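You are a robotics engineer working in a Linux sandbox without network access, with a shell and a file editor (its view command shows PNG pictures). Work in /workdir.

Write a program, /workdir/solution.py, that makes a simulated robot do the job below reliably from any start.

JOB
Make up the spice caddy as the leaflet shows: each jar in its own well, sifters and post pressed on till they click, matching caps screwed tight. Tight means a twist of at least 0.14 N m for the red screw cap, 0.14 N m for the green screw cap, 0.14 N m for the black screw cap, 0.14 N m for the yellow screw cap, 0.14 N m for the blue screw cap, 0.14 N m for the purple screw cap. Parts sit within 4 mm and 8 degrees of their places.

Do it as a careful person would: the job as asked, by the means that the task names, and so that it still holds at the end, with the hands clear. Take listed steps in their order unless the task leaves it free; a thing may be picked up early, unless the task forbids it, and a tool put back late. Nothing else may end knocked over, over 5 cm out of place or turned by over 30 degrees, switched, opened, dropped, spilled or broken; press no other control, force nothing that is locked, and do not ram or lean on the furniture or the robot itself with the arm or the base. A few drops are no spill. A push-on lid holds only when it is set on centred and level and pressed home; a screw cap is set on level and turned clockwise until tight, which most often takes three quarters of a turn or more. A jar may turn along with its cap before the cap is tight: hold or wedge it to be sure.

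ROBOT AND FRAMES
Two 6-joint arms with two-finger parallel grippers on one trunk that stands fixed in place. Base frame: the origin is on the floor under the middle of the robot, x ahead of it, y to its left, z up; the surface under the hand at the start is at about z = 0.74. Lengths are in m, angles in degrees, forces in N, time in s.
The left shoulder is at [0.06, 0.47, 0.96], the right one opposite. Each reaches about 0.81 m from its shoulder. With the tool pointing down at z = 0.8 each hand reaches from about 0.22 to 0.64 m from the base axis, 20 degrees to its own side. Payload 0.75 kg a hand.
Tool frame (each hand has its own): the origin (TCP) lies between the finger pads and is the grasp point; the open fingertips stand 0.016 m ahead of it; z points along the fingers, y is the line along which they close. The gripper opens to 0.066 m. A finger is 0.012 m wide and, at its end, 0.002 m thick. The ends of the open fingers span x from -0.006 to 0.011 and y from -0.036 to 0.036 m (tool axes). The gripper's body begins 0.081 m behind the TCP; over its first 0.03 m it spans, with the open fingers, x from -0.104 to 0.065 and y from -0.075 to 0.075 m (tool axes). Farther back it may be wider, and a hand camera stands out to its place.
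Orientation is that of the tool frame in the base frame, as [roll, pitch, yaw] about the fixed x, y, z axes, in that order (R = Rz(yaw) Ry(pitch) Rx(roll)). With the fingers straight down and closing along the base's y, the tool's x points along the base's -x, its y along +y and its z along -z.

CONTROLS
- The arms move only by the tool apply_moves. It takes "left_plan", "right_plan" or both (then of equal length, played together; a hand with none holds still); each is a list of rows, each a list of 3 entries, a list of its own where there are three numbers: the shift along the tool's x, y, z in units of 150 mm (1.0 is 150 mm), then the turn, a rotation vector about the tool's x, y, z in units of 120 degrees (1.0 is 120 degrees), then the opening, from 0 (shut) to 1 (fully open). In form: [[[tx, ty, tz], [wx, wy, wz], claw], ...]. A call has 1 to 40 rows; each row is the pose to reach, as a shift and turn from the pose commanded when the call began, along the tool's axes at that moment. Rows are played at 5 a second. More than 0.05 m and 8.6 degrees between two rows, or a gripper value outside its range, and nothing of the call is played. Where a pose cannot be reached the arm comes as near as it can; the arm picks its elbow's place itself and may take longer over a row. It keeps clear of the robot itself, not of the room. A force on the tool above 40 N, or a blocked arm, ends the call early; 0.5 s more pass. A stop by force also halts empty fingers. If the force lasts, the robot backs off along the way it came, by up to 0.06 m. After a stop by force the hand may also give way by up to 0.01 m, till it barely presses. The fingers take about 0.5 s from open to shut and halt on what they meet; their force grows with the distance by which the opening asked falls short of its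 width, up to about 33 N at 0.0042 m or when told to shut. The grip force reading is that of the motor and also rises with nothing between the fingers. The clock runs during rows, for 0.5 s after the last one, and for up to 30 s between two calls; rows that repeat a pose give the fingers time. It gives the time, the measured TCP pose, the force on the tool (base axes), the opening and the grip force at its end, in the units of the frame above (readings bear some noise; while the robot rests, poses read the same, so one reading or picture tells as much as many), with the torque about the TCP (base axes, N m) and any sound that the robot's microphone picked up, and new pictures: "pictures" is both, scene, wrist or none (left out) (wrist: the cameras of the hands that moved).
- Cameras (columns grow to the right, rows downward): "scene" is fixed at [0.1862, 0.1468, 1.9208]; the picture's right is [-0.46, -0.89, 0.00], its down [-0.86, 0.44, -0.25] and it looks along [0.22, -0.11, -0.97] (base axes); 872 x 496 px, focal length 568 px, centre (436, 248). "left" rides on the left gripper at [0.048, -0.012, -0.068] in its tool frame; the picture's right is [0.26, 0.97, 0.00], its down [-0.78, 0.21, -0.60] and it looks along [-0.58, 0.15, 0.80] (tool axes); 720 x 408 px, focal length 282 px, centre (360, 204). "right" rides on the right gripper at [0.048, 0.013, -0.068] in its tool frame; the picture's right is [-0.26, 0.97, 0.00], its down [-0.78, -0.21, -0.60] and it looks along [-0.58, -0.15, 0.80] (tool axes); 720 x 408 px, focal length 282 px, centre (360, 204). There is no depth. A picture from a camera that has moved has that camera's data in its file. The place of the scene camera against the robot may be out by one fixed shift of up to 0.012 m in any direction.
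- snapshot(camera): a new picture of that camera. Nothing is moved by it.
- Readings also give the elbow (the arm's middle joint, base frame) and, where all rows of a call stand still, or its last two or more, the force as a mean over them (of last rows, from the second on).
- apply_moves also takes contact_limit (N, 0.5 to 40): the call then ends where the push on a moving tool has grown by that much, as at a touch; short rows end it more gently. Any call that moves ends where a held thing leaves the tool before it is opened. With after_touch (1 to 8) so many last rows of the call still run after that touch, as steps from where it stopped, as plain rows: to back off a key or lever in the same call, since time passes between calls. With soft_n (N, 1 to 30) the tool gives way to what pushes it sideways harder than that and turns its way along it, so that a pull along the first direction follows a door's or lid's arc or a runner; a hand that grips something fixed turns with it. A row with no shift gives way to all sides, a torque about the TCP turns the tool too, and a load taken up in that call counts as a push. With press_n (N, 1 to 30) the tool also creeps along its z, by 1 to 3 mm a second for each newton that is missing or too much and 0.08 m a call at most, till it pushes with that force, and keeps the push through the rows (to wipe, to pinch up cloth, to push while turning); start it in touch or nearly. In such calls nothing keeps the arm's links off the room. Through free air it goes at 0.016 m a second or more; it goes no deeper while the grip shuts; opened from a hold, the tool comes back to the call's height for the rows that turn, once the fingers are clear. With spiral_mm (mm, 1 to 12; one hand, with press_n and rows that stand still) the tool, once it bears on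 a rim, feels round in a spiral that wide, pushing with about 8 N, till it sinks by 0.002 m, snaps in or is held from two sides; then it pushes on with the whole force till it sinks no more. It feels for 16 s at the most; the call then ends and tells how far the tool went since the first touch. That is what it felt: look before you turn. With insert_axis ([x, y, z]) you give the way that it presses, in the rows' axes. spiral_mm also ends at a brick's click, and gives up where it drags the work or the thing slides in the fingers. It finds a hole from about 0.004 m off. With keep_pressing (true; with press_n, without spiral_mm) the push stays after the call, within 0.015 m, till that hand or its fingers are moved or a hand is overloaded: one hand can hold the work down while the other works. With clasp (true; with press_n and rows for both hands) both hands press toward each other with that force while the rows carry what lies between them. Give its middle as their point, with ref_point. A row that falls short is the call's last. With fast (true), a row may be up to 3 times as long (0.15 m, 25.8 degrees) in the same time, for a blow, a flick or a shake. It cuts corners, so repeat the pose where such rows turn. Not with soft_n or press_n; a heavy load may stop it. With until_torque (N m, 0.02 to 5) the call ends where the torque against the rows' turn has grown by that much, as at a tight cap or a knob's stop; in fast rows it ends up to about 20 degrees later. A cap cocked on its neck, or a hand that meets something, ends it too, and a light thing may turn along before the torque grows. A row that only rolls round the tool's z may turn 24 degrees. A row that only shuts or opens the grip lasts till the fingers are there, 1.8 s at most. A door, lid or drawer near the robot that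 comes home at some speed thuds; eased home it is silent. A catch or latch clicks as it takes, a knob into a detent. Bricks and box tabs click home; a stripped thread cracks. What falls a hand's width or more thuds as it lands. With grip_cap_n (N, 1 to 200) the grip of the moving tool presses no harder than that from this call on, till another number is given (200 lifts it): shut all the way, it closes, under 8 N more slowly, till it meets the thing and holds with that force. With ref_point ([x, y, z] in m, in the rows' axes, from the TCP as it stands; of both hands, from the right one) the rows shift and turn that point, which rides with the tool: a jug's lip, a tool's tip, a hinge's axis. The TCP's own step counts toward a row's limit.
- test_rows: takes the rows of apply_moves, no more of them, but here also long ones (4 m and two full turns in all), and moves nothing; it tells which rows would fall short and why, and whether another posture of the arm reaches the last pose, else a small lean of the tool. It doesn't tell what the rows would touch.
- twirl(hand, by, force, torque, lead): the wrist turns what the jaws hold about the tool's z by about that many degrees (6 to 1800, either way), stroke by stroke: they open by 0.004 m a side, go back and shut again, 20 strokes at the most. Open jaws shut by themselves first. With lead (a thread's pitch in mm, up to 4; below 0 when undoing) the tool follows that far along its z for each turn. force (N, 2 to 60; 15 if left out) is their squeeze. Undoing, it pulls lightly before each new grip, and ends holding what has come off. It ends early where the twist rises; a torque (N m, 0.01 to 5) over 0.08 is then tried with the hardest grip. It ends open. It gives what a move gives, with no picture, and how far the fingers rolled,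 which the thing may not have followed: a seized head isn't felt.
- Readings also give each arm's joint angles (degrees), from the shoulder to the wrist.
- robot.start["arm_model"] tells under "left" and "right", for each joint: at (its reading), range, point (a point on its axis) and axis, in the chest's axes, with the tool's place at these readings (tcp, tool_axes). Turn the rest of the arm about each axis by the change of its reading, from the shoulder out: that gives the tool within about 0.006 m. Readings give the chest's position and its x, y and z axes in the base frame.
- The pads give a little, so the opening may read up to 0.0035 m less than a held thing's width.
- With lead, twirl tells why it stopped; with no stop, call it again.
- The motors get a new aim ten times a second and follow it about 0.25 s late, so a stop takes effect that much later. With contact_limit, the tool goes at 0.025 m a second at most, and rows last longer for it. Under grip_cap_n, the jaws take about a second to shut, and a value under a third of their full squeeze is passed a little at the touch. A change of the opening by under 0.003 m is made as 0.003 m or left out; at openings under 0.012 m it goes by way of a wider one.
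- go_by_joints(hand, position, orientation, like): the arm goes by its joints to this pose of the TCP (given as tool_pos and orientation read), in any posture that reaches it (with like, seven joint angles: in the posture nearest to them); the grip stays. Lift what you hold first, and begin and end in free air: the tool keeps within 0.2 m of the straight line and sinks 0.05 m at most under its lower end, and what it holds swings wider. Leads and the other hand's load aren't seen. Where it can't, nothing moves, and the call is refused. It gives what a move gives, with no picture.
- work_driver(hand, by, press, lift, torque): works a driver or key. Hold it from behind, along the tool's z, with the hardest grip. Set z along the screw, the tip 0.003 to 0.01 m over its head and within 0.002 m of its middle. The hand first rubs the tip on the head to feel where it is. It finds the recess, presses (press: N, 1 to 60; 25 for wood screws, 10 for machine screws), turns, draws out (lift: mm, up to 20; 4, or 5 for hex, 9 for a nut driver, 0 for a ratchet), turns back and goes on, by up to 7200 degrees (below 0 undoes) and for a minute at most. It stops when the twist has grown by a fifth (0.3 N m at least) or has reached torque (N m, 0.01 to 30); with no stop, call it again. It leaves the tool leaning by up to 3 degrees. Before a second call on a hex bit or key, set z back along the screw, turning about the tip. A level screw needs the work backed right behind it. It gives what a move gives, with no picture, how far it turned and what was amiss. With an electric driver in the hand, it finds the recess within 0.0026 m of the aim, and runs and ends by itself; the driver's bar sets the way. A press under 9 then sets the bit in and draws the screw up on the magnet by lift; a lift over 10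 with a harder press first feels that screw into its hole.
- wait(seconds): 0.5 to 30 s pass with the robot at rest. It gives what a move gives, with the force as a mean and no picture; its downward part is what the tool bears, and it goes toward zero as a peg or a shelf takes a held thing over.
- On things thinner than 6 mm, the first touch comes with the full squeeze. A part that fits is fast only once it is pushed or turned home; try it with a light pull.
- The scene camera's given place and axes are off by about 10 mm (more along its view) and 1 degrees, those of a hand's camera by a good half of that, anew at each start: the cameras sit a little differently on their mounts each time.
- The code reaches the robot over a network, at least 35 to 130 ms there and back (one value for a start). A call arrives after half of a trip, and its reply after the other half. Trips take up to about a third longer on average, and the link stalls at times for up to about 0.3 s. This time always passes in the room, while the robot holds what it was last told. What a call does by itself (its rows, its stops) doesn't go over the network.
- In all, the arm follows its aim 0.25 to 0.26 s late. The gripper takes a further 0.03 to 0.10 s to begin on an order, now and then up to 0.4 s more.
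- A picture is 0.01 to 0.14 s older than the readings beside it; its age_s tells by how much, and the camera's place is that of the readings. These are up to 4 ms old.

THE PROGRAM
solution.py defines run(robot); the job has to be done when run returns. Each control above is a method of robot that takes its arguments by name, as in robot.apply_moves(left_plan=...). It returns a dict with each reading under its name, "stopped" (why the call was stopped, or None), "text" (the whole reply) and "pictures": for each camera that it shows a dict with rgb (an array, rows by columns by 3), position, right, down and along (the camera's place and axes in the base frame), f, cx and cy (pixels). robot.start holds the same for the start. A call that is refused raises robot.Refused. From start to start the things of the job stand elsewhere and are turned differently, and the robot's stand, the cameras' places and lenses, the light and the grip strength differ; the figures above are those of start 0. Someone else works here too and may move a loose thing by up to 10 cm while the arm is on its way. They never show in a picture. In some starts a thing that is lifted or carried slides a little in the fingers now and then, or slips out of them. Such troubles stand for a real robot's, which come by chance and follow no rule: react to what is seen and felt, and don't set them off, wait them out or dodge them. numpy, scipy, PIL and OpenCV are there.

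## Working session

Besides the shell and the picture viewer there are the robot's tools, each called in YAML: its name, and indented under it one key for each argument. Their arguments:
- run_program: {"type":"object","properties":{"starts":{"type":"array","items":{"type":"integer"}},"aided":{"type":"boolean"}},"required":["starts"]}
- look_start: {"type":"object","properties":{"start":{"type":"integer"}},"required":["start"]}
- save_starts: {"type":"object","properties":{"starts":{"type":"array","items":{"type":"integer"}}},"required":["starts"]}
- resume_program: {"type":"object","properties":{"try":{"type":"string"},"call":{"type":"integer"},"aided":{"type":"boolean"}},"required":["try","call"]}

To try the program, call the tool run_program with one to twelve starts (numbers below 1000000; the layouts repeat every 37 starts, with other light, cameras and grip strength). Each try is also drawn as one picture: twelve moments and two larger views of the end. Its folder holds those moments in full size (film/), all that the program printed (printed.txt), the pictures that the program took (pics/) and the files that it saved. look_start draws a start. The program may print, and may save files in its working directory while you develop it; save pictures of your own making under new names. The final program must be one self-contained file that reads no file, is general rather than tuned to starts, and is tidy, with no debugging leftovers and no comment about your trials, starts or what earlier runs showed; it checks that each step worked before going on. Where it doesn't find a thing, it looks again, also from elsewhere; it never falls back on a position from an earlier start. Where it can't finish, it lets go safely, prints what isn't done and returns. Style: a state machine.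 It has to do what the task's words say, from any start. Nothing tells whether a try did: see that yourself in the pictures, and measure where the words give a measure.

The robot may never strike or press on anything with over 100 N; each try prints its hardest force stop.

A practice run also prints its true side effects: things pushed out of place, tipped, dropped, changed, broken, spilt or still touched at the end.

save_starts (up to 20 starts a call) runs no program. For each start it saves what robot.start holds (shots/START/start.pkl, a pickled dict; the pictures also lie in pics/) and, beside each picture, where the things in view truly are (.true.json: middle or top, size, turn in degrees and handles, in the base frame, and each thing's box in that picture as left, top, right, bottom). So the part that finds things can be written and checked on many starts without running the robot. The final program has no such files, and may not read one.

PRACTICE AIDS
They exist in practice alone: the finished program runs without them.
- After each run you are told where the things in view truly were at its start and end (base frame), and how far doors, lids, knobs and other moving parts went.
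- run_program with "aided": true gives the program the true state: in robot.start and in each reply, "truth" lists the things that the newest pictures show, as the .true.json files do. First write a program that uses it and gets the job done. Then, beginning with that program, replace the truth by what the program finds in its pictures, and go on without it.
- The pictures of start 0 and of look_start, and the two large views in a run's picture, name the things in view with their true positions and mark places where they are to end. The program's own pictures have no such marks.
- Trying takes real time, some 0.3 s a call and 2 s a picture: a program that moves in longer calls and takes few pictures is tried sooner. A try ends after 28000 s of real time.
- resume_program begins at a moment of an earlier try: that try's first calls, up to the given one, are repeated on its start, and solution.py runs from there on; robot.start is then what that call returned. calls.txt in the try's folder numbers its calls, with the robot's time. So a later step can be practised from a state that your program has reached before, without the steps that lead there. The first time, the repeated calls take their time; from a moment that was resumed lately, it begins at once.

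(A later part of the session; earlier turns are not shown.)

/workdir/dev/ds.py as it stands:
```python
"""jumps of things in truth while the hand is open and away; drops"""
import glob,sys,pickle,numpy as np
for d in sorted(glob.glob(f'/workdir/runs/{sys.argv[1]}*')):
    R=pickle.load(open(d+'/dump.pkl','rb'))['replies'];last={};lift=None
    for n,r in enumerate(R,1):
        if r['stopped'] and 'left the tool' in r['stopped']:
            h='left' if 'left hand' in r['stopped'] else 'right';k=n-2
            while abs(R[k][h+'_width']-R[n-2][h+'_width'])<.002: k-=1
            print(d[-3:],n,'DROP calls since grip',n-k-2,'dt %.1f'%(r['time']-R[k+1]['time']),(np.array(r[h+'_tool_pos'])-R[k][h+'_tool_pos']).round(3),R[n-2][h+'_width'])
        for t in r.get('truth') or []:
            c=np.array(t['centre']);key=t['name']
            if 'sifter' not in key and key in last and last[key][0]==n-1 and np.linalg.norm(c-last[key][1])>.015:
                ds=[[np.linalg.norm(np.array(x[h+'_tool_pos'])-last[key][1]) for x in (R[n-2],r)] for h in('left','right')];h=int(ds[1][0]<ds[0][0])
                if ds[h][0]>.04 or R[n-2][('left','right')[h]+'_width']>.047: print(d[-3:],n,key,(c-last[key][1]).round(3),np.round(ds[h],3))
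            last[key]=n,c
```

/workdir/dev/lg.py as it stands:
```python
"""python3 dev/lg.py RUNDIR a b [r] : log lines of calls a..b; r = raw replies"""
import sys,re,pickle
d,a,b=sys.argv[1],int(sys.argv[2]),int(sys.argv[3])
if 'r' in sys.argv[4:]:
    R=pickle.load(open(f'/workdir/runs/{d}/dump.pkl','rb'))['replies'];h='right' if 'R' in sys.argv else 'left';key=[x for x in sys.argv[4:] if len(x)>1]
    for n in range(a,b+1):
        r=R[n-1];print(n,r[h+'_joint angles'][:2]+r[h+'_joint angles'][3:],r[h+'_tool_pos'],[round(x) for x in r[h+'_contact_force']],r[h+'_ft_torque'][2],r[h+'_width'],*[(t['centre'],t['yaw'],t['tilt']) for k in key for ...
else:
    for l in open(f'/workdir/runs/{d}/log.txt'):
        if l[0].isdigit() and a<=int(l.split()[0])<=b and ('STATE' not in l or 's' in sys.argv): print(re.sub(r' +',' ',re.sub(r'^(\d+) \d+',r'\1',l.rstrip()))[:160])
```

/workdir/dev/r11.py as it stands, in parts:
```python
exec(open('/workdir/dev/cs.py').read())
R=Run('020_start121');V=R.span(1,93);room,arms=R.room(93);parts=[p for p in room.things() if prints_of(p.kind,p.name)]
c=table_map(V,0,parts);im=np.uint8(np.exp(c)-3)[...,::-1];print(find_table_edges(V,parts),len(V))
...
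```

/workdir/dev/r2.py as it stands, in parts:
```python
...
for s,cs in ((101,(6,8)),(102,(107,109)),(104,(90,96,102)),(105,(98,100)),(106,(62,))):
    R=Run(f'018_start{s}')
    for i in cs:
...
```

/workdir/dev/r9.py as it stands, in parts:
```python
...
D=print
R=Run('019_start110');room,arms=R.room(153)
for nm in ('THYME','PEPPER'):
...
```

```bash
cd /workdir && cat src/e_arm.py; python3 dev/lg.py 021_start127 170 200 | cut -c1-220;  python3 dev/lg.py 021_start127 188 197 r | cut -c1-220
```

```text
# ---------------------------------------------------------------- arms

# What an arm's readings may be out by: its joints, its camera's mount and its base.
ERROR_SPREAD = np.array([.016, .008, .008, .05, .025, .035, .007, .007, .007, .004, .004, .006,
                         .004, .007, 1e-5, .004, .003, .002])
PLAY, SAG = rad([0.5, 1.45, 0.8, 0.15, 0, 0.5]) / 2, rad([0, -0.35, 0, 0, 0, 0])
STIFFNESS = np.array([2, 4.7, 3.5, 1.6, 1.6, 0.5]) / rad(1)
WIDEST = 0.066
TCP, FINGERTIP = np.zeros(3), np.array([0.003, 0, 0.016])


class Trouble(Exception):
    """A step did not work out; the job takes stock and tries again."""


def between(first, last, count):
    """Poses evenly spaced on the straight way from one to another, both included."""
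    spin = to_rotvec(last[:3, :3] @ first[:3, :3].T)
    return np.array([frame(from_rotvec(spin * t) @ first[:3, :3], first[:3, 3] + (last - first)[:3, 3] * t)
                     for t in np.linspace(0, 1, count)])


def resampled(points, lengths):
    """The polyline cut into equal pieces no longer than 1, given the lengths of its sections."""
    run = np.r_[0, np.cumsum(lengths + 1e-9)]
    at = np.linspace(0, run[-1], int(run[-1]) + 2)
    return np.transpose([np.interp(at, run, column) for column in np.transpose(points)])


def in_steps(path, step):
    return resampled(path, abs(np.diff(path, axis=0)).max(1) / step)


class Arm:
    """One arm, steered by its joint readings so as to make up for its play and softness."""

    def __init__(self, robot, side):
        self.robot, self.side, self.shoulder = robot, side, SHOULDERS[side]
        self.errors = np.zeros(len(ERROR_SPREAD))
        self.claw, self.held, self.in_hand, self.sounds = 1.0, None, None, ""
        self.shunned, self.way_back, self.wedging = [], None, False
        self.note(robot.start)
        self.aim, self.bias = self.read, SAG
        picture = robot.start["pictures"][side]
        u, _, v = np.linalg.svd(np.c_[picture["right"], picture["down"], picture["along"]])
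        self.given_mount = inv(forward(side, self.read)) @ frame(u @ v, picture["position"])
        self.last_view = View(self, picture)

    def note(self, reply):
        roll, pitch, yaw = rad(reply[self.side + "_orientation"])
        rotation = turn(2, yaw) @ turn(1, pitch) @ turn(0, roll)
        self.read = inverse(self.side, frame(rotation, reply[self.side + "_tool_pos"]))
        self.force, self.twist = np.array(reply[self.side + "_contact_force"]), reply[self.side + "_ft_torque"][2]
        self.width = reply[self.side + "_width"]
        self.sounds += str(reply.get("heard") or "")
        self.reply = reply  #D

    def base(self, errors):
        return shift(*self.shoulder) @ from_twist(errors[12:]) @ shift(*-self.shoulder)

    def camera_at(self, read, errors):
        return self.base(errors) @ forward(self.side, read + errors[:6]) @ self.given_mount @ from_twist(errors[6:12])

    def tool_at(self, read):
        return self.base(self.errors) @ forward(self.side, read + self.errors[:6])

    def joints_for(self, pose):
        return inverse(self.side, inv(self.base(self.errors)) @ pose) - self.errors[:6]

    def reaches(self, pose):
        return joint_room(self.joints_for(pose)) > 0

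    def within_reach(self, pose):
        """The pose, drawn in level toward the shoulder if it is too far away."""
        wrist = carry(pose, -UP * HAND) - self.shoulder
        excess = norm(wrist[:2]) - np.sqrt(max(0.596 ** 2 - wrist[2] ** 2, 0))
        return shift(*-unit(wrist[:2]) * max(excess, 0)) @ pose

    @property
    def mount(self):
        return self.given_mount @ from_twist(self.errors[6:12])

    @property
    def pose(self):
        return self.tool_at(self.read)

    @property
    def clicked(self):
        return "snap" in self.sounds or "click" in self.sounds

    @property
    def slack(self):
        return np.clip(self.aim - self.read - self.bias, -PLAY, PLAY)

    def jacobian(self, point):
        """How each joint turns the tool and moves a point that rides with it (base axes)."""
        here, moved = self.pose, self.tool_at(self.read + np.eye(6) * 1e-5)
        return 1e5 * np.transpose([np.r_[to_rotvec(m[:3, :3] @ here[:3, :3].T), carry(m - here, point)] for m in moved])

    def play(self, aims, **options):
        """Sends joint aims as rows. Any stop but the one asked for is trouble."""
        steps = inv(forward(self.side, self.aim)) @ forward(self.side, np.array(aims))
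        twists = np.unwrap([to_twist(step) for step in steps], axis=0)
        rows = [[(t[3:] / 0.15).tolist(), (deg(t[:3]) / 120).tolist(), self.claw] for t in twists]
        reply = self.robot.apply_moves(**{self.side + "_plan": rows}, **options)
        self.note(reply)
        first, self.aim = self.aim, self.read if reply["stopped"] else aims[-1]
        if reply["stopped"] and "torque" not in reply["stopped"]:
            path = in_steps(np.r_[[first], aims] - self.bias, rad(0.5))
            reached = norm(path - self.read, axis=1).argmin()
            self.way_back = path[max(0, reached - 12):reached + 1][::-1]
            raise Trouble(reply["stopped"])
        return reply

    def sweep(self, aims, step=0.04):
        """Goes through joint aims in rows of at most step (m)."""
        aims = in_steps(np.r_[[self.aim], aims], rad(1))
        poses = forward(self.side, aims)
        change = np.diff(poses, axis=0)
        rows = resampled(aims, np.maximum(norm(change[:, :3, 3], axis=1) / step,
                                          norm(change[:, :3, :3], axis=(1, 2)) / rad(8.2) / np.sqrt(2)))[1:]
        for part in np.array_split(rows, (len(rows) + 20) // 21):
            self.play(part)

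    def learn(self, motion, gain):
        """Updates how far the aims must lie beyond the readings, given which way each joint ran."""
        miss = self.aim - self.read - self.bias
        self.bias = self.bias + gain * (miss - np.where(motion != 0, motion * PLAY, np.clip(miss, -PLAY, PLAY)))

    def follow(self, path, step=0.04):
        path = in_steps(np.r_[[self.read], path], rad(0.5))
        slacks = [self.slack]
        for motion in np.diff(path, axis=0):
            slacks.append(np.clip(slacks[-1] + 2 * motion, -PLAY, PLAY))
        self.sweep((path + self.bias + slacks)[1:], step)
        if abs(self.read - path[-1]).max() > rad(7):
            D("short", deg(self.read - path[-1]).round(1), self.reply["text"][:300])  #D
            self.aim, self.bias = self.read, SAG
            raise Trouble("the arm fell short")
        motion = path[-1] - path[max(-len(path), -8)]
        self.learn(np.sign(motion) * (abs(motion) > rad(0.3)), 0.5)

    def resync(self):
        """In free air, a large bias means that the commanded pose is not where it is thought to be."""
        if abs(self.bias - SAG)[[0, 1, 2, 4]].max() > rad(2):
            D("resync", deg(self.bias).round(1))  #D
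            self.aim, self.bias = self.aim - self.bias + SAG, SAG

    def glide(self, goal, step=0.025):
        path = self.joints_for(between(self.pose, self.within_reach(goal), 8)[1:])
        self.follow(np.clip(path, JOINT_LOW - rad(3), JOINT_HIGH + rad(3)), step)

    def nudge(self, goal, point, way, push=0.0):
        """One small step, made with as few of the big joints as will do; gives how far it is meant to go."""
        before, slack, slopes = self.read, self.slack, self.jacobian(point)
        wanted, best = self.joints_for(goal) - before, (np.inf,)
        weighted = np.r_[slopes[:3] / rad(0.8), (np.eye(3) - 0.75 * np.outer(way, way)) @ slopes[3:] / 0.0003]
        for big in grid((0, 1), (0, 1), (0, 1)):
            motion = np.linalg.lstsq(weighted * np.r_[big, 1, 1, 1], weighted @ wanted, rcond=1e-4)[0]
            unrest = big @ np.where((motion * slack)[:3] < 0, 1.5, 0.3)
            best = min(best, (norm(weighted @ (motion - wanted)) ** 2 + unrest, motion), key=by_cost)
        motion = best[1]
        self.sweep([before + motion + self.bias + np.clip(slack + 12 * motion, -PLAY, PLAY)
                    + push * way @ slopes[3:] / STIFFNESS], 0.009)
        if not push:
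            self.learn(np.sign(self.read - before) * (abs(self.read - before) > rad(0.15)), 0.3)
        return way @ slopes[3:] @ motion

    def creep(self, goal, way, point=TCP, tolerance=0.0015, longest=0.02, depth=0.001):
        """Steps along way to the goal, keeping a point on the line; gives how far short it stalled."""
        def offsets():
            error = carry(goal - self.pose, point)
            return error @ way, norm(error - error @ way * way)

        push, (ahead, aside) = 0.0, offsets()
        trace = []  #D
        for count in range(16):
            in_line = aside < tolerance * max(1, count / 8)
            if (ahead < depth and in_line) or push > 6:
                break
            step = min(max(ahead * 0.6, 0.003), ahead, longest) if in_line else min((ahead - 0.001) / 2, longest)
            step = max(step, 0.0016) if in_line else max(step, min(0, ahead + 0.002))
            meant = self.nudge(shift(*way * (step - ahead)) @ goal, point, way, push)
            before, (ahead, aside) = ahead, offsets()
            stuck = meant > 0.0007 and before - ahead < meant / 4
            push = (push + (4 if self.force @ way < -7 else 1.5)) * stuck
            trace.append("%.1f/%.1f" % (ahead * 1e3, aside * 1e3))  #D
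        D("  creep", *trace, self.force.round())  #D
        return ahead

    def press(self, force, point=TCP):
        """Bears straight down with about that force (N) from where the tool is."""
        load = -force * self.jacobian(point)[5] / STIFFNESS
        self.sweep([self.read + self.bias + load + np.sign(load) * PLAY * (0, 1, 1, 0, 0, 0)], 0.01)

    def ease_off(self):
        """Stops pushing, and goes a little way back if something stopped the last move."""
        way_back, self.way_back, self.bias = self.way_back, None, SAG
        if way_back is None:
            self.press(0)
        else:
            self.follow(way_back, 0.012)

    def roll_to(self, angle, step=10, **options):
        """Turns the last joint alone, by step degrees a row; gives whether that was stopped."""
        ends = np.array([self.aim, np.r_[self.aim[:5], angle]])
        return bool(self.play(in_steps(ends, rad(step))[1:], **options)["stopped"])

    def open_to(self, width):
        claw, self.claw = self.claw, float(min(1, width / WIDEST))
        if claw != self.claw:
            self.play([self.aim])

    def view(self):
        picture = self.play([self.aim], pictures="wrist")["pictures"][self.side]
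        self.last_view = View(self, picture)
        return self.last_view


170 update paprika jar p0.0/0.0 o0.29/20 w0 [0.5214 0.3988 0.8014] t0.1 err[10 6 -1] tt0 #5 moved [ 1. 0.6 -0.6]
174 update paprika jar p0.0/1.0 o0.24/18 w0 [0.5192 0.4004 0.8038] t0.3 err[8 7 2] tt0 #7 moved [-1.5 2.1 1.8]
176 update paprika jar p1.0/1.0 o0.63/92 w2 [0.5135 0.3995 0.8011] t0.8 err[ 3 6 -1] tt0 #9 moved [-6.5 1.9 -0.9]
176 berth [0.386 0.11 ] thyme sifter
176 plans thyme sifter [(7.7, 'right', 30, False), (4.5, 'left', 0, False)]
180 update thyme sifter p2.0/2.0 o0.72/70 w2 [0.3277 0.1085 0.7451] t0.9 err[ 4 5 -1] tt0 #10 moved [ 0.9 -0.5 -0.9]
187 creep 25.6/2.3 14.7/1.1 5.0/0.8 0.3/2.4 -2.1/1.5 -1.9/0.9 [0. 0. 0.]
188 grip 0.037
190 hold thyme sifter p1.0/1.0 o0.83/25 w1 [0.3275 0.1098 0.7713] t0.5 err[4 5 0] tt0 #11 slid [ 0.3 0.9 0.5 1. -0.1 -2.9] 0.037
192 hold thyme sifter p1.0/1.0 o0.77/25 w1 [0.624 0.4815 0.7876] t1.9 err[ 2 7 -1] tt2 #13 slid [ 0.2 -0.2 0. -0. 0. 0. ] 0.037
194 !! None stopped in row 2 (left hand): the force on the tool passed its limit at 40 N (the readings are from after the stop); the commanded pose is now the m
194 TROUBLE thyme sifter stopped in row 2 (left hand): the force on the tool passed its limit at 40 N (the readings are from after the stop); the commanded pose
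197 hold thyme sifter p1.0/1.0 o0.73/25 w1 [0.6209 0.4804 0.8059] t0.9 err[ 2 6 -1] tt1 #15 slid [ 0.2 -0. -0. 0. 0. -0.1] 0.037
199 hold thyme sifter p1.0/1.0 o0.70/25 w1 [0.619 0.479 0.767] t0.4 err[ 1 6 -1] tt0 #17 slid [-0.8 -0.1 -0.7 0.1 -0. 0. ] 0.037
188 [52.2, 37.9, 94.6, 4.5, 48.2, 5.1] [0.327, 0.107, 0.7582] [-2, 3, 1] 0.0 0.037
189 [52.2, 34.8, 94.5, 4.4, 51.4, 5.3] [0.3268, 0.107, 0.783] [-2, 1, -4] 0.0 0.037
190 [52.2, 34.8, 94.5, 4.4, 51.4, 5.3] [0.3269, 0.1069, 0.7833] [-1, 1, -4] -0.02 0.037
191 [-2.4, 53.6, 54.2, 5.0, 71.3, -2.5] [0.6257, 0.4771, 0.7989] [-5, 2, 24] -0.21 0.037
192 [-2.4, 53.6, 54.2, 5.0, 71.3, -2.5] [0.6258, 0.4771, 0.7989] [-8, 2, 23] -0.18 0.037
193 [-2.2, 53.6, 54.2, 4.5, 71.2, -2.4] [0.6262, 0.477, 0.7988] [-16, 2, 32] -0.33 0.037
194 [-2.0, 53.9, 53.4, 4.1, 71.5, -2.2] [0.6283, 0.4764, 0.7995] [5, 0, 3] -0.02 0.037
195 [-2.0, 53.6, 54.1, 4.0, 70.7, -2.0] [0.6284, 0.4765, 0.7994] [-5, 1, 19] -0.28 0.037
196 [-1.9, 52.0, 53.8, 3.9, 74.1, -1.7] [0.6226, 0.4756, 0.8165] [0, 0, -2] 0.02 0.037
197 [-1.9, 52.0, 53.8, 3.9, 74.1, -1.7] [0.6227, 0.4756, 0.8169] [0, 0, -3] -0.03 0.037
```

```bash
cd /workdir; python3 dev/ds.py 021 | cut -c1-200; python3 dev/lg.py 021_start123 1222 1242 | cut -c1-200; python3 dev/lg.py 021_start126 1003 1054 | cut -c1-200;  python3 dev/lg.py 021_start126 1190 1212 | cut -c1-200
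```

```text
123 231 spice caddy [-0.134  0.089  0.   ] [0.063 0.227]
123 364 DROP calls since grip 3 dt 4.4 [-0.005 -0.023  0.14 ] 0.0432
124 218 square paprika jar [-0.011  0.101  0.031] [0.041 0.123]
124 220 square paprika jar [ 0.001 -0.001 -0.016] [0.042 0.027]
124 288 spice caddy [-0.148  0.073  0.   ] [0.062 0.227]
125 157 spice caddy [-0.075  0.066  0.   ] [0.059 0.161]
126 161 spice caddy [-0.14   0.091  0.   ] [0.06 0.23]
127 101 square thyme jar [0.008 0.061 0.   ] [0.193 0.101]
127 160 square paprika jar [0.197 0.178 0.028] [0.043 0.278]
127 220 spice caddy [-0.092  0.097  0.   ] [0.065 0.201]
128 210 spice caddy [-0.08   0.048  0.   ] [0.063 0.158]
128 211 spice caddy [-0.095  0.049  0.   ] [0.065 0.173]
129 217 spice caddy [-0.076  0.061  0.   ] [0.06  0.161]
147 244 spice caddy [-0.08   0.053  0.   ] [0.059 0.156]
1223 creep 21.2/2.9 10.7/0.2 2.3/1.9 1.1/1.7 1.1/1.5 0.8/0.6 [-8. -1. 2.]
1224 grip 0.045
1226 hold pepper cap p1.0/1.0 o0.81/33 w1 [ 0.6163 -0.4077 0.7844] t19.7 err[-1 -2 -1] tt18 #213 slid [-0.6 1.4 -0.3 -0.9 -0.2 0.5] 0.045
1230 update pepper sifter p1.0/1.0 o0.71/32 w1 [0.3487 0.0506 0.8523] t0.5 err[2 0 1] tt0 #214 moved [-1.3 -1.1 1. ]
1232 update pepper sifter p2.0/2.0 o0.76/63 w2 [0.349 0.0504 0.8515] t0.2 err[ 2 -1 0] tt0 #215 moved [ 0.4 -0.2 -0.8]
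1234 hold pepper cap p0.0/1.0 o0.00/0 w0 [0.3497 0.0488 0.8838] t0.5 err[ 2 -1 0] tt2 #216 slid [-0. -0. -0. -0. -0. 0.] 0.0448
1234 TROUBLE pepper cap the pepper cap is not to be seen in the hand
1237 hold pepper cap p0.0/1.0 o0.00/0 w0 [0.3386 0.0447 0.9095] t2.4 err[ 2 -1 0] tt1 #219 slid [ 0. 0. 0. -0. 0. 0.] 0.0448
1237 TROUBLE pepper cap the pepper cap is not to be seen in the hand
1240 hold pepper cap p0.0/1.0 o0.00/0 w0 [0.3281 0.0412 0.9314] t4.6 err[ 2 -1 0] tt3 #222 slid [-0. -0. -0. -0. -0. 0.] 0.0448
1240 TROUBLE pepper cap the pepper cap is not to be seen in the hand
1003 update mustard cap p1.6/2.0 o0.67/98 w2 [ 0.5382 -0.3684 0.763 ] t1.2 err[-8 1 0] tt0 #171 moved [-0.7 -1.1 -0. ]
1009 creep 27.2/2.7 13.5/0.9 4.4/2.9 1.3/3.0 0.6/1.6 -0.6/0.1 [1. 1. 2.]
1010 grip 0.0445
1012 hold mustard cap p0.3/0.5 o0.70/32 w1 [ 0.5393 -0.369 0.7869] t0.8 err[-9 0 0] tt1 #173 slid [-0.5 -0.3 2.9 0.1 -0.6 -0.7] 0.0445
1014 hold mustard cap p0.0/0.5 o0.00/0 w0 [ 0.3311 -0.0829 0.7789] t0.8 err[-8 0 -1] tt0 #174 slid [ 0. 0. 0. -0. -0. 0.] 0.0445
1014 TROUBLE mustard cap the mustard cap is not to be seen in the hand
1017 hold mustard cap p0.2/0.5 o0.73/32 w1 [ 0.3327 -0.0827 0.8087] t1.3 err[-8 0 0] tt1 #178 slid [ 0. -0.2 1.4 0.1 0.1 -0. ] 0.0445
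1019 hold mustard cap p0.5/0.5 o0.79/33 w1 [ 0.3283 -0.0805 0.7771] t3.3 err[-7 1 -1] tt1 #180 slid [-0.5 2.9 -4.4 -0.6 -0.2 -0.1] 0.0445
1023 creep 9.6/1.4 3.2/0.5 1.1/0.5 1.0/0.4 [-3. -3. 5.]
1028 update mustard cap p0.8/1.0 o0.71/51 w1 [ 0.328 -0.0778 0.7508] t2.3 err[-7 1 -2] tt0 #181 moved [-0.3 0.9 -2.2]
1028 plans mustard cap [(1.3, 'left', 10, True)]
1033 update mustard cap p2.0/2.0 o0.86/105 w2 [ 0.3274 -0.0782 0.7522] t0.3 err[-8 1 -1] tt0 #182 moved [-0.5 -0. 1.4]
1040 creep 22.9/2.1 12.6/3.0 7.4/1.6 1.9/2.1 2.0/0.2 0.7/1.3 0.1/0.3 [-3. 5. 1.]
1041 grip 0.0445
1043 hold mustard cap p1.0/1.0 o0.81/32 w1 [ 0.3271 -0.077 0.7727] t2.3 err[-8 1 0] tt0 #184 slid [-0.5 2.5 -0.1 -0.2 -0. -0.5] 0.0445
1047 update mustard sifter p2.0/2.0 o0.70/71 w2 [0.452 0.2163 0.8501] t0.2 err[-8 1 -1] tt0 #185 moved [ 0.1 0.4 -0.1]
1049 hold mustard cap p0.0/0.0 o0.44/32 w1 [0.4483 0.2163 0.8974] t25.2 err[-10 1 9] tt2 #188 slid [-0.1 25.2 -0.6 -2.9 -1.4 -8.9] 0.0445
1049 TROUBLE mustard cap the mustard cap is not to be seen in the hand
1052 hold mustard cap p0.0/0.0 o0.44/31 w1 [0.4505 0.2175 0.9261] t24.5 err[-4 0 7] tt2 #191 slid [ 5.3 24.5 14.9 -6.6 0.5 -4.9] 0.0445
1052 TROUBLE mustard cap the mustard cap is not to be seen in the hand
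1191 plans paprika cap [(10.3, 'right', 10, False)]
1195 update paprika cap p1.9/2.0 o0.85/108 w2 [ 0.6575 -0.2844 0.7631] t0.6 err[-8 1 0] tt0 #211 moved [ 0.5 -1.2 0.1]
1199 creep 21.4/4.8 7.5/3.4 2.6/0.8 -0.9/1.1 [-10. -4. 4.]
1200 grip 0.0445
1202 hold paprika cap p1.0/1.0 o0.77/31 w1 [ 0.6561 -0.2823 0.7824] t1.7 err[-8 1 0] tt1 #212 slid [ 0.3 -1. -1.4 -0. -0.3 -1. ] 0.0445
1204 hold paprika cap p0.0/1.0 o0.00/0 w0 [ 0.4039 -0.0599 0.7824] t0.4 err[-8 1 -2] tt2 #214 slid [ 0. -0. -0. -0. 0. 0.] 0.0445
1204 TROUBLE paprika cap the paprika cap is not to be seen in the hand
1207 hold paprika cap p0.0/1.0 o0.00/0 w0 [ 0.401 -0.0626 0.8087] t1.0 err[-9 1 -1] tt2 #217 slid [ 0. 0. 0. -0. -0. 0.] 0.0445
1207 TROUBLE paprika cap the paprika cap is not to be seen in the hand
1210 hold paprika cap p0.0/1.0 o0.00/0 w0 [ 0.3983 -0.0657 0.8329] t1.9 err[-9 1 -1] tt2 #220 slid [-0. -0. -0. 0. -0. 0.] 0.0445
1210 TROUBLE paprika cap the paprika cap is not to be seen in the hand
```

```bash
cd /workdir && cat src/c_fit.py; cat dev/q11.py
```

```text
# ---------------------------------------------------------------- what the parts look like

# Type size of each spice's name, in mm.
TYPE_SIZE = {"caddy": dict(zip(SPICES, (13.17, 13.12, 9.85, 11.92, 13.46, 10.9))),
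             "jar": dict(zip(SPICES, (8.95, 11.48, 5.94, 7.1, 8.35, 6.53))),
             "cap": dict(zip(SPICES, (9.25, 11.22, 6.27, 7.61, 8.78, 7.0)))}
LABEL_HEIGHT, LABEL_HALF, LABEL_OUT, CADDY_LABEL_ROW = 0.058, (0.0175, 0.012), 0.0224, 0.083
PROFILES = {"sifter": ((0, .0186), (.001, .0189), (.0108, .0189), (SIFTER_TOP, .0181)),
            "cap": ((0, .0226), (.001, .023), (.024, .023), (CAP_TOP, .0227)),
            "post": POST_PROFILE,
            "neck": ((JAR_BODY, .019), (.0955, .019), (.096, .0165), (JAR_TOP, .0165))}
HEIGHTS = {"caddy": CADDY_TOP, "jar": JAR_TOP, "sifter": SIFTER_TOP, "cap": CAP_TOP, "post": POST_TOP}


def print_at(origin, across, down, pitch):
    """The map from a stencil's (x, y, 1) to points of a part."""
    return np.c_[np.r_[across, 0] * pitch, np.r_[down, 0] * pitch, np.r_[origin, 1]]


@lru_cache(None)
def prints_of(kind, name):
    flat = (1, 0, 0), (0, -1, 0)
    if kind == "caddy":
        return [(spice, print_at((well[0], np.sign(well[1]) * CADDY_LABEL_ROW, CADDY_TOP), *flat,
                                 TYPE_SIZE[kind][spice] / 2e4)) for spice, well in WELLS.items()]
    if kind == "jar":
        front = print_at((0, -LABEL_OUT, LABEL_HEIGHT), (1, 0, 0), -UP, TYPE_SIZE[kind][name] / 2e4)
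        return [(name, frame(turn(2, k * np.pi / 2)) @ front) for k in range(4)]
    if kind == "cap":
        return [(name, print_at(UP * (CAP_TOP + 0.0007), *flat, TYPE_SIZE[kind][name] / 2e4))]
    return [(DOTS, print_at(UP * (SIFTER_TOP + 0.0005), *flat, 0.001))] if kind == "sifter" else []


def label_outline(eye):
    """Points and tangents along the borders of those of a jar's labels that face the eye."""
    along = np.linspace(-0.8, 0.8, 7)
    spots = np.r_[grid(along, (-1, 1)), grid((-1, 1), along[::2])] * LABEL_HALF
    points = np.c_[spots[:, 0], np.full(len(spots), -LABEL_OUT), spots[:, 1] + LABEL_HEIGHT]
    tangents = np.eye(3)[[0] * 14 + [2] * 8]
    faces = turn(2, np.arange(4) * np.pi / 2)
    faces = faces[(unit(eye - faces @ (0, -LABEL_OUT, LABEL_HEIGHT)) * faces[:, :, 1]).sum(1) < -0.25]
    return [(v @ faces.transpose(0, 2, 1)).reshape(-1, 3) for v in (points, tangents)]


def turned_outline(profile, eye):
    """Points and tangents of the visible contour of a part that is round about its z."""
    (z, r), domed = np.array(profile).T, profile is POST_PROFILE
    bearing, distance = np.arctan2(eye[1], eye[0]), np.hypot(eye[0], eye[1]) + 1e-9
    run = np.r_[0, np.cumsum(np.hypot(np.diff(z), np.diff(r)))]
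    heights = np.interp(np.arange(0.002, run[-1] - 0.001, 0.004), run, z)
    radii, slopes = np.interp(heights, z, r), (np.diff(r) / np.diff(z))[np.searchsorted(z, heights) - 1]
    grazing = (radii + slopes * (eye[2] - heights)) / distance
    side = abs(grazing) < 0.98
    points, tangents = [], []
    for sign in (1, -1):
        out = turn(2, bearing + sign * np.arccos(grazing[side]))[:, :, 0]
        points.append(out * radii[side, None] + UP * heights[side, None])
        tangents.append(out * slopes[side, None] + UP)
    around = turn(2, np.arange(32) * np.pi / 16)
    rings = np.zeros((32, len(z)), bool)
    rings[:, 0], rings[:, -1] = True, not domed
    facing = (around[:, :2, 0] @ eye[:2])[:, None] > r[1:] + np.diff(r) / np.diff(z) * (eye[2] - z[1:])
    rings[:, 1:-1] = np.diff(facing, axis=1) & domed
    rings[:, 1] |= domed and distance < 0.4 * eye[2]
    at, k = rings.nonzero()
    points.append(around[at, :, 0] * r[k, None] + UP * z[k, None])
    tangents.append(around[at, :, 1])
    points, tangents = np.concatenate(points), np.concatenate(tangents)
    rays = points[:, None] + unit(eye - points)[:, None] * np.geomspace(0.002, 0.16, 24)[:, None]
    inside = norm(rays[..., :2], axis=2) < np.interp(rays[..., 2], z, r, 0, 0) - 0.0001
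    return points[~inside.any(1)], tangents[~inside.any(1)]


def outline_of(kind, eye):
    """Points and tangents of those edges of a part that show clearly from the eye."""
    points, tangents = turned_outline(PROFILES["neck" if kind == "jar" else kind], eye)
    beyond = unit(points[:, :2]) @ unit(eye[:2]) < 0.3
    if kind == "jar":
        return [np.r_[a, b[beyond & (points[:, 2] > 0.09)]] for a, b in zip(label_outline(eye), (points, tangents))]
    clear = beyond | (points[:, 2] < SIFTER_TOP) | (kind != "sifter")
    return points[clear], tangents[clear]


@lru_cache(None)
def hull_of(kind):
    """Points spread over a part's surface."""
    if kind == "caddy":
        points = grid(np.linspace(-1, 1, 17), np.linspace(-1, 1, 13), (0.15, 1))
        return points[abs(points[:, :2]).max(1) == 1] * np.r_[CADDY_HALF, CADDY_TOP]
    if kind == "leaflet":
        return grid((0,), (-1.05, 1.05), (0, 2)) * (0, *LEAFLET_HALF[::-1]) @ turn(1, LEAFLET_LEAN).T
    if kind == "jar":
        body = grid((-1, 0, 1), (-1, 0, 1), np.linspace(0, 1, 4)) * (JAR_HALF, JAR_HALF, JAR_BODY)
        return np.r_[body, hull_of("neck")]
    z, r = np.array(PROFILES[kind]).T
    heights = np.linspace(z[0], z[-1], 2 + int((z[-1] - z[0]) / 0.012))
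    around = turn(2, np.arange(12) * np.pi / 6)[:, :, 0]
    return np.concatenate([around * np.interp(h, z, r) + UP * h for h in heights])


def centre_of(kind, pose):
    return carry(pose, UP * HEIGHTS[kind] / 2)


def floor_of(kind, pose):
    """The height of a part's lowest point above the table."""
    return carry(pose, hull_of(kind))[..., 2].min(-1) - TABLE


# ---------------------------------------------------------------- views and pose fitting

FINGER_SECTIONS = ((0.016, -0.004, 0.008, 0.003), (0.0, -0.012, 0.012, 0.010),
                   (-0.02, -0.02, 0.02, 0.02), (-0.04, -0.026, 0.024, 0.03),
                   (-0.055, -0.03, 0.027, 0.034), (-0.08, -0.03, 0.027, 0.036))
EDGE_WEIGHT = 0.35
LINEAR = np.float32((np.arange(256) / 255) ** 2.2)


class View:
    """A hand camera's picture, with the arm's readings at the time."""

    def __init__(self, arm, picture):
        self.arm, self.read, self.width = arm, arm.read, arm.width
        self.rgb = np.ascontiguousarray(picture["rgb"], np.uint8)
        self.lens = np.array([[picture["f"], 0, picture["cx"] - 0.5],
                              [0, picture["f"], picture["cy"] - 0.5], [0, 0, 1]])
        self.grey = LINEAR[self.rgb] @ np.float32([0.3, 0.45, 0.25])
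        self.words = self.dots = None
        self.place()

    def place(self):
        """Works out where the camera was, and which pixels the fingers leave free."""
        self.tool = self.arm.tool_at(self.read)
        self.camera = self.tool @ self.arm.mount
        self.free = np.zeros(self.grey.shape, np.uint8)
        self.free[2:-2, 2:-2] = 1
        for sign in (1, -1):
            self.mask([(x, sign * (self.width / 2 + y), z) for z, *xs, thick in FINGER_SECTIONS
                       for x in xs for y in (0, 1.3 * thick)])

    def mask(self, points):
        """Leaves out what is hidden behind the hull of points that ride with the tool."""
        cv2.fillConvexPoly(self.free, cv2.convexHull(np.int32(self.project(inv(self.arm.mount), points))), 0)

    def project(self, in_camera, points):
        points = carry(in_camera, points)
        return points[..., :2] / np.maximum(points[..., 2:], 0.004) * self.lens[0, 0] + self.lens[:2, 2]

    def rays(self, pixels):
        return np.c_[pixels, np.ones(len(pixels))] @ (self.camera[:3, :3] @ inv(self.lens)).T

    def shows(self, pixels):
        x, y = np.int32(np.clip(pixels, 0, np.array(self.free.shape[::-1]) - 1)).T
        return self.free[y, x] > 0


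class Evidence:
    """Demands on a part's pose from one view: each point is to project onto a line."""

    def __init__(self, view, pose):
        self.view, self.in_camera, self.rows = view, inv(view.camera) @ pose, np.zeros((0, 8))
        self.prints = self.prints_due = self.edges = self.edges_due = 0

    def add(self, points, normals, pixels, weight, turned=False):
        """Points of a turned contour stay where they are when the part spins."""
        each = np.ones(len(points))
        rows = np.c_[points, normals, (normals * pixels).sum(1), weight * each, turned * each]
        self.rows = np.r_[self.rows, rows]

    @property
    def telling(self):
        return self.prints > 0.3 or self.edges > max(12, 0.5 * self.edges_due)

    def of_prints(self):
        self.rows = self.rows[self.rows[:, 6] > EDGE_WEIGHT]
        return self

    def linearised(self, in_camera):
        """Weighted misses, and their change with a twist of the part in the camera's frame."""
        points, normals, lines, weights, turned = np.split(self.rows, (3, 5, 6, 7), axis=1)
        points = np.where(turned, points @ turn(2, yaw_of(inv(self.in_camera) @ in_camera)), points)
        misses = (normals * self.view.project(in_camera, points)).sum(1) - lines[:, 0]
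        p = carry(in_camera, points)
        scale = self.view.lens[0, 0] / np.maximum(p[:, 2:], 0.004)
        pull = np.c_[normals, -(normals * p[:, :2]).sum(1) / p[:, 2]] * scale
        weights = weights / np.hypot(0.25, 0.00015 * scale)
        return misses * weights[:, 0], np.c_[np.cross(p, pull), pull] * weights


def match_print(found, name, layout, reach):
    """Looks for a print within reach (px) of its place, if it faces the camera and is large enough."""
    plane = found.in_camera[:3] @ layout
    if plane[2, 2] < 0.03 or unit(np.cross(plane[:, 0], plane[:, 1])) @ unit(plane[:, 2]) < 0.2:
        return
    homography = found.view.lens @ plane
    ends = mapped(homography, [(0, 0), (1, 0), (0, 1)])
    stretch = norm(inv((ends[1:] - ends[0]).T), axis=1)
    if stretch[0] < (1.6 if name == DOTS else 4) and stretch[1] < (1.6 if name == DOTS else 5):
        margin = np.int32(np.clip(stretch * reach, 3, 40))
        (match_dots if name == DOTS else match_word)(found, name, layout, homography, margin)


def match_word(found, name, layout, homography, margin):
    """Measures where each half of a word is."""
    view, half = found.view, stencil(name)[1]
    part = half - (half[0] // 2, 0)
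    spots = [s for s in (part - half, half - part)
             if view.shows(mapped(homography, s + grid((-.9, 0, .9), (-.9, .9)) * part)).all()]
    if not spots:
        return
    model, maps = as_seen(name, homography), []
    for spot in spots:
        x, y = half + spot - part
        piece = model[y:y + 2 * part[1] + 1, x:x + 2 * part[0] + 1]
        window = cut_out(view.grey, homography @ slide(*spot), part + margin)
        maps.append(cv2.matchTemplate(window, piece, cv2.TM_CCOEFF_NORMED))
    score, common = peak_of(sum(cv2.dilate(m, None) + m for m in maps) / (2 * len(maps)))
    found.prints_due += len(spots) / 2
    corner = np.maximum(np.int32(np.round(common)) - 3, 0)
    for spot, scores in zip(spots, maps):
        best, at = peak_of(scores[corner[1]:corner[1] + 7, corner[0]:corner[0] + 7])
        if min(score, best) > 0.62:
            pixel = mapped(homography, spot + corner + at - margin)
            found.add([(layout @ np.r_[spot, 1])[:3]] * 2, np.eye(2), np.array([pixel] * 2), 1.0)
            found.prints += min(1.0, (best - 0.55) / 0.3) / 2


def match_dots(found, name, layout, homography, margin):
    """Measures where each of the sifter's holes is, however it is spun."""
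    view, margin = found.view, margin.max()
    if not view.shows(mapped(homography, DOT_SPOTS * 1.25)).all():
        return
    found.prints_due += 1
    tries = []
    for spin in turn(2, DOT_SPINS):
        window = dark_spots(cut_out(view.grey, homography @ spin, stencil(name)[1] + margin))
        model = dark_spots(as_seen(name, homography @ spin))
        score, at = peak_of(cv2.matchTemplate(window, model, cv2.TM_CCOEFF_NORMED))
        tries.append((score, mapped(spin, DOT_SPOTS + at - margin)))
    score, spots = max(tries, key=by_cost)
    if score < 0.6:
        return
    cells = grid(np.arange(-6, 7), np.arange(-6, 7)) / 2
    for _ in range(3):
        patches = cv2.remap(view.grey, np.float32(mapped(homography, spots[:, None] + cells)), None, cv2.INTER_LINEAR)
        dark = np.maximum(0, 0.9 * np.percentile(patches, 70, 1)[:, None] - patches) * (norm(cells, axis=1) < 2.95)
        spots = spots + dark @ cells / (dark.sum(1)[:, None] + 1e-9)
    spin = turn(2, np.angle(np.vdot(DOT_SPOTS @ (1, 1j), spots @ (1, 1j))))
    points = np.c_[DOT_SPOTS, np.ones(9)] @ (layout[:3] @ spin).T
    found.add(np.repeat(points, 2, 0), np.tile(np.eye(2), (9, 1)), np.repeat(mapped(homography, spots), 2, 0), 1.5)
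    found.prints += min(1.0, (score - 0.5) / 0.3)


def colour_steps(colour):
    """How sharply the colour changes along each search line; hue counts more than shade."""
    change = (colour[:, 4:] - colour[:, :-4]) / (colour.mean(1, keepdims=True) + 0.02)
    return norm(change - 0.5 * change.mean(2, keepdims=True), axis=2)


def redness_steps(colour):
    """How sharply each search line leaves the post's red wood, going outward."""
    redness = cv2.GaussianBlur(np.log((colour[..., 0] + 0.002) / (colour[..., 1] + 0.002)), (7, 1), 1.3)
    wood = np.clip((redness - np.percentile(redness, 75) + 0.3) / 0.2, 0, 1)
    drop = np.maximum(redness[:, :-4] - redness[:, 4:], 0) * np.pad(wood, ((0, 0), (2, 0)), "edge")[:, :-6]
    return 0.25 * np.log1p(drop / 0.1) + 0.1 * np.log1p(colour_steps(colour) / 0.1)


def match_edges(found, kind, reach):
    view, in_camera = found.view, found.in_camera
    points, tangents = outline_of(kind, inv(in_camera)[:3, 3])
    pixels = view.project(in_camera, points)
    along = unit(view.project(in_camera, points + 1e-4 * tangents) - pixels)
    outward = pixels - view.project(in_camera, UP * np.clip(points, 0.012, HEIGHTS[kind] - 0.012))
    normals = along[:, ::-1] * (1, -1)
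    normals[(normals * outward).sum(1) < 0] *= -1
    seen = view.shows(pixels + 4 * normals) & view.shows(pixels - 4 * normals)
    if not seen.any():
        return
    points, pixels, along, normals = points[seen], pixels[seen], along[seen], normals[seen]
    steps = np.arange(-reach - 2, reach + 2.1, 0.5)
    line = pixels[:, None] + normals[:, None] * steps[:, None]
    colour = sum(LINEAR[cv2.remap(view.rgb, np.float32(line + along[:, None] * aside), None,
                                  cv2.INTER_LINEAR, borderMode=cv2.BORDER_REPLICATE)]
                 for aside in (-1.5, -0.5, 0.5, 1.5)) / 4
    strength, steps = (redness_steps if kind == "post" else colour_steps)(colour), steps[2:-2]
    peaks = (strength[:, 1:-1] >= strength[:, 2:]) & (strength[:, 1:-1] > strength[:, :-2])
    best = 1 + (peaks * strength[:, 1:-1] * np.exp(-0.5 * (steps[1:-1] / reach) ** 2)).argmax(1)
    before, top, after = (strength[np.arange(len(best)), best + k] for k in (-1, 0, 1))
    good = peaks.any(1) & (top > 0.09)
    offsets = steps[best] + 0.25 * (before - after) / np.minimum(before + after - 2 * top, -1e-6)
    found.add(points[good], normals[good], (pixels + normals * offsets[:, None])[good], EDGE_WEIGHT,
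              kind != "jar" or points[good, 2] > JAR_BODY)
    close = abs(offsets) < max(1.2, 0.0006 * view.lens[0, 0] / max(centre_of(kind, in_camera)[2], 0.05))
    found.edges += (np.minimum(1, top / 0.2) * good * close).sum()
    found.edges_due += len(good)


def evidence_of(view, kind, name, pose, reach):
    """Looks for a part's prints and outline within reach (mm) of where the pose puts them."""
    found = Evidence(view, pose)
    if kind != "caddy" and not view.shows(view.project(found.in_camera, hull_of(kind))).any():
        return found
    depth = max(centre_of(kind, found.in_camera)[2], 0.12 if kind == "caddy" else 0.07)
    pixels = max(2, round(reach * 0.001 * view.lens[0, 0] / depth))
    for word, layout in prints_of(kind, name):
        match_print(found, word, layout, pixels)
    if kind == "post" or (kind != "caddy" and reach <= 4 and (found.prints or not found.prints_due)):
        match_edges(found, kind, pixels)
    return found


def adjoint(pose):
    rotation = pose[:3, :3]
    return np.block([[rotation, np.zeros((3, 3))], [np.cross(pose[:3, 3], rotation.T).T, rotation]])


# How far a pose may be from its prior: three turns (rad) and three shifts (m).
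LOOSE = np.array([0.15, 0.15, 0.3, 0.02, 0.02, 0.02])
FLAT = np.array([1e-4, 1e-4, 0.3, 0.02, 0.02, 1e-5])
RESTING = np.array([0.02, 0.02, 0.2, 0.01, 0.01, 0.0015])
HELD = np.array([0.02, 0.15, 0.06, 0.004, 0.001, 0.004])


def solve_pose(evidence, pose, prior, axes, spread, slack=1.0):
    """The pose that suits the evidence and lies within spread of the prior in the frame axes."""
    evidence = [e for e in evidence if len(e.rows)]
    for _ in range(3):
        lhs = np.diag(spread ** -2.0)
        rhs = -lhs @ to_twist(inv(axes) @ pose @ inv(prior) @ axes)
        for e in evidence:
            misses, slopes = e.linearised(inv(e.view.camera) @ pose)
            slopes = slopes @ adjoint(inv(e.view.camera) @ axes)
            trusted = slopes.T / (1 + (misses / (1.5 * slack)) ** 2)
            lhs, rhs = lhs + trusted @ slopes, rhs - trusted @ misses
        pose = axes @ from_twist(np.linalg.solve(lhs, rhs)) @ inv(axes) @ pose
    return pose


class Fit:
    """A part's pose, refined against some views, and how well they bear it out."""

    def __init__(self, views, kind, name, prior, reaches=(5, 3, 2), spread=LOOSE, axes=None):
        if axes is None:
            axes = frame(origin=centre_of(kind, prior))
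        self.kind, self.name, self.pose = kind, name, prior
        for reach in reaches:
            self.evidence = [evidence_of(v, kind, name, self.pose, reach) for v in views]
            self.pose = solve_pose(self.evidence, self.pose, prior, axes, spread, reach / 2)
        self.prints, self.prints_due, self.edges, self.edges_due = np.sum(
            [(0, 0, 0, 0)] + [(e.prints, e.prints_due, e.edges, e.edges_due) for e in self.evidence], 0)
        self.witnesses, self.moved = sum(e.telling for e in self.evidence), norm((self.pose - prior)[:3, 3])
        self.outline = self.edges / (self.edges_due + 5)
        self.support = self.prints + (self.edges - 0.3 * self.edges_due) / 20


def best_fit(views, part, priors, reach, spread, axes=None):
    """The fit from that one of several priors which the views bear out best."""
    fits = [Fit(views, part.kind, part.name, prior, (reach, min(reach, 4), 2, 2), spread, axes) for prior in priors]
    return max(fits, key=by_support)


def calibrate(arms, poses, sightings):
    """Adjusts the arms' errors and the parts' poses together; the first pose is the caddy's.

    sightings holds pairs of an index into poses and the evidence of one view.
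    """
    size = len(ERROR_SPREAD)
    first = {arm: size * i for i, arm in enumerate(arms)}
    spread = np.r_[np.tile(ERROR_SPREAD, len(arms)), FLAT * 10, np.tile(LOOSE, len(poses) - 1)]
    for slack in (30, 8, 3, 1.5, 1.5):
        lhs, rhs, cameras = np.diag(spread ** -2.0), np.zeros(len(spread)), {}
        rhs[:size * len(arms)] = np.concatenate([-arm.errors / ERROR_SPREAD ** 2 for arm in arms])
        for index, e in sightings:
            arm = e.view.arm
            if e.view not in cameras:
                camera = arm.camera_at(e.view.read, arm.errors)
                cameras[e.view] = camera, np.transpose(
                    [to_twist(inv(arm.camera_at(e.view.read, arm.errors + step)) @ camera) * 1e5
                     for step in np.eye(size) * 1e-5])
            camera, by_errors = cameras[e.view]
            misses, slopes = e.linearised(inv(camera) @ poses[index])
            slopes = slopes @ np.c_[by_errors, adjoint(inv(camera) @ frame(origin=poses[index][:3, 3]))]
            trusted = slopes.T / (1 + (misses / slack) ** 2)
            at = np.r_[first[arm] + np.arange(size), size * len(arms) + 6 * index + np.arange(6)]
            lhs[np.ix_(at, at)] += trusted @ slopes
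            rhs[at] -= trusted @ misses
        step = np.linalg.solve(lhs, rhs)
        for arm in arms:
            arm.errors = arm.errors + step[first[arm]:first[arm] + size]
        poses = [frame(from_rotvec(v[:3]) @ pose[:3, :3], pose[:3, 3] + v[3:])
                 for pose, v in zip(poses, step[size * len(arms):].reshape(-1, 6))]
    return poses


"""python3 dev/q11.py RUN:CASE ... : whole pictures with outline + hull"""
exec(open('/workdir/dev/cs.py').read())
ims=[];RR={}
for a in sys.argv[1:]:
    d,i=a.split(':');d=glob.glob(f'/workdir/runs/*start{d}')[-1].split('/')[-1] if '_' not in d else d
    if d not in RR: RR[d]=Run(d)
    R=RR[d];c=R.cases[int(i)];v=R.views(c)[-1];C=inv(v.camera)@c['pose']
    im=np.ascontiguousarray(np.uint8(255*(v.rgb[...,::-1]/255.)**.8))
    for p in v.project(C,hull_of(c['kind'])): cv2.circle(im,(round(p[0]),round(p[1])),2,(0,0,255),-1)
    if c['kind']!='caddy':
        for p in v.project(C,outline_of(c['kind'],inv(C)[:3,3])[0]): cv2.circle(im,(round(p[0]),round(p[1])),2,(0,255,0),-1)
    im=cv2.resize(im,(600,340),interpolation=cv2.INTER_AREA);cv2.putText(im,a,(3,14),0,.5,(0,255,255));ims.append(im)
cv2.imwrite('v/q.png',np.vstack([np.hstack((ims+[ims[0]*0])[k:k+2]) for k in range(0,len(ims),2)]))
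```

```bash
cd /workdir && sed -i 's/018_start/021_start/; s/019_start/021_start/; s/020_start/021_start/' dev/q11.py; python3 dev/q11.py 123:213 123:216 123:219 126:173 126:174 126:184 126:186 126:212 126:214
```

```text
(no output)
```

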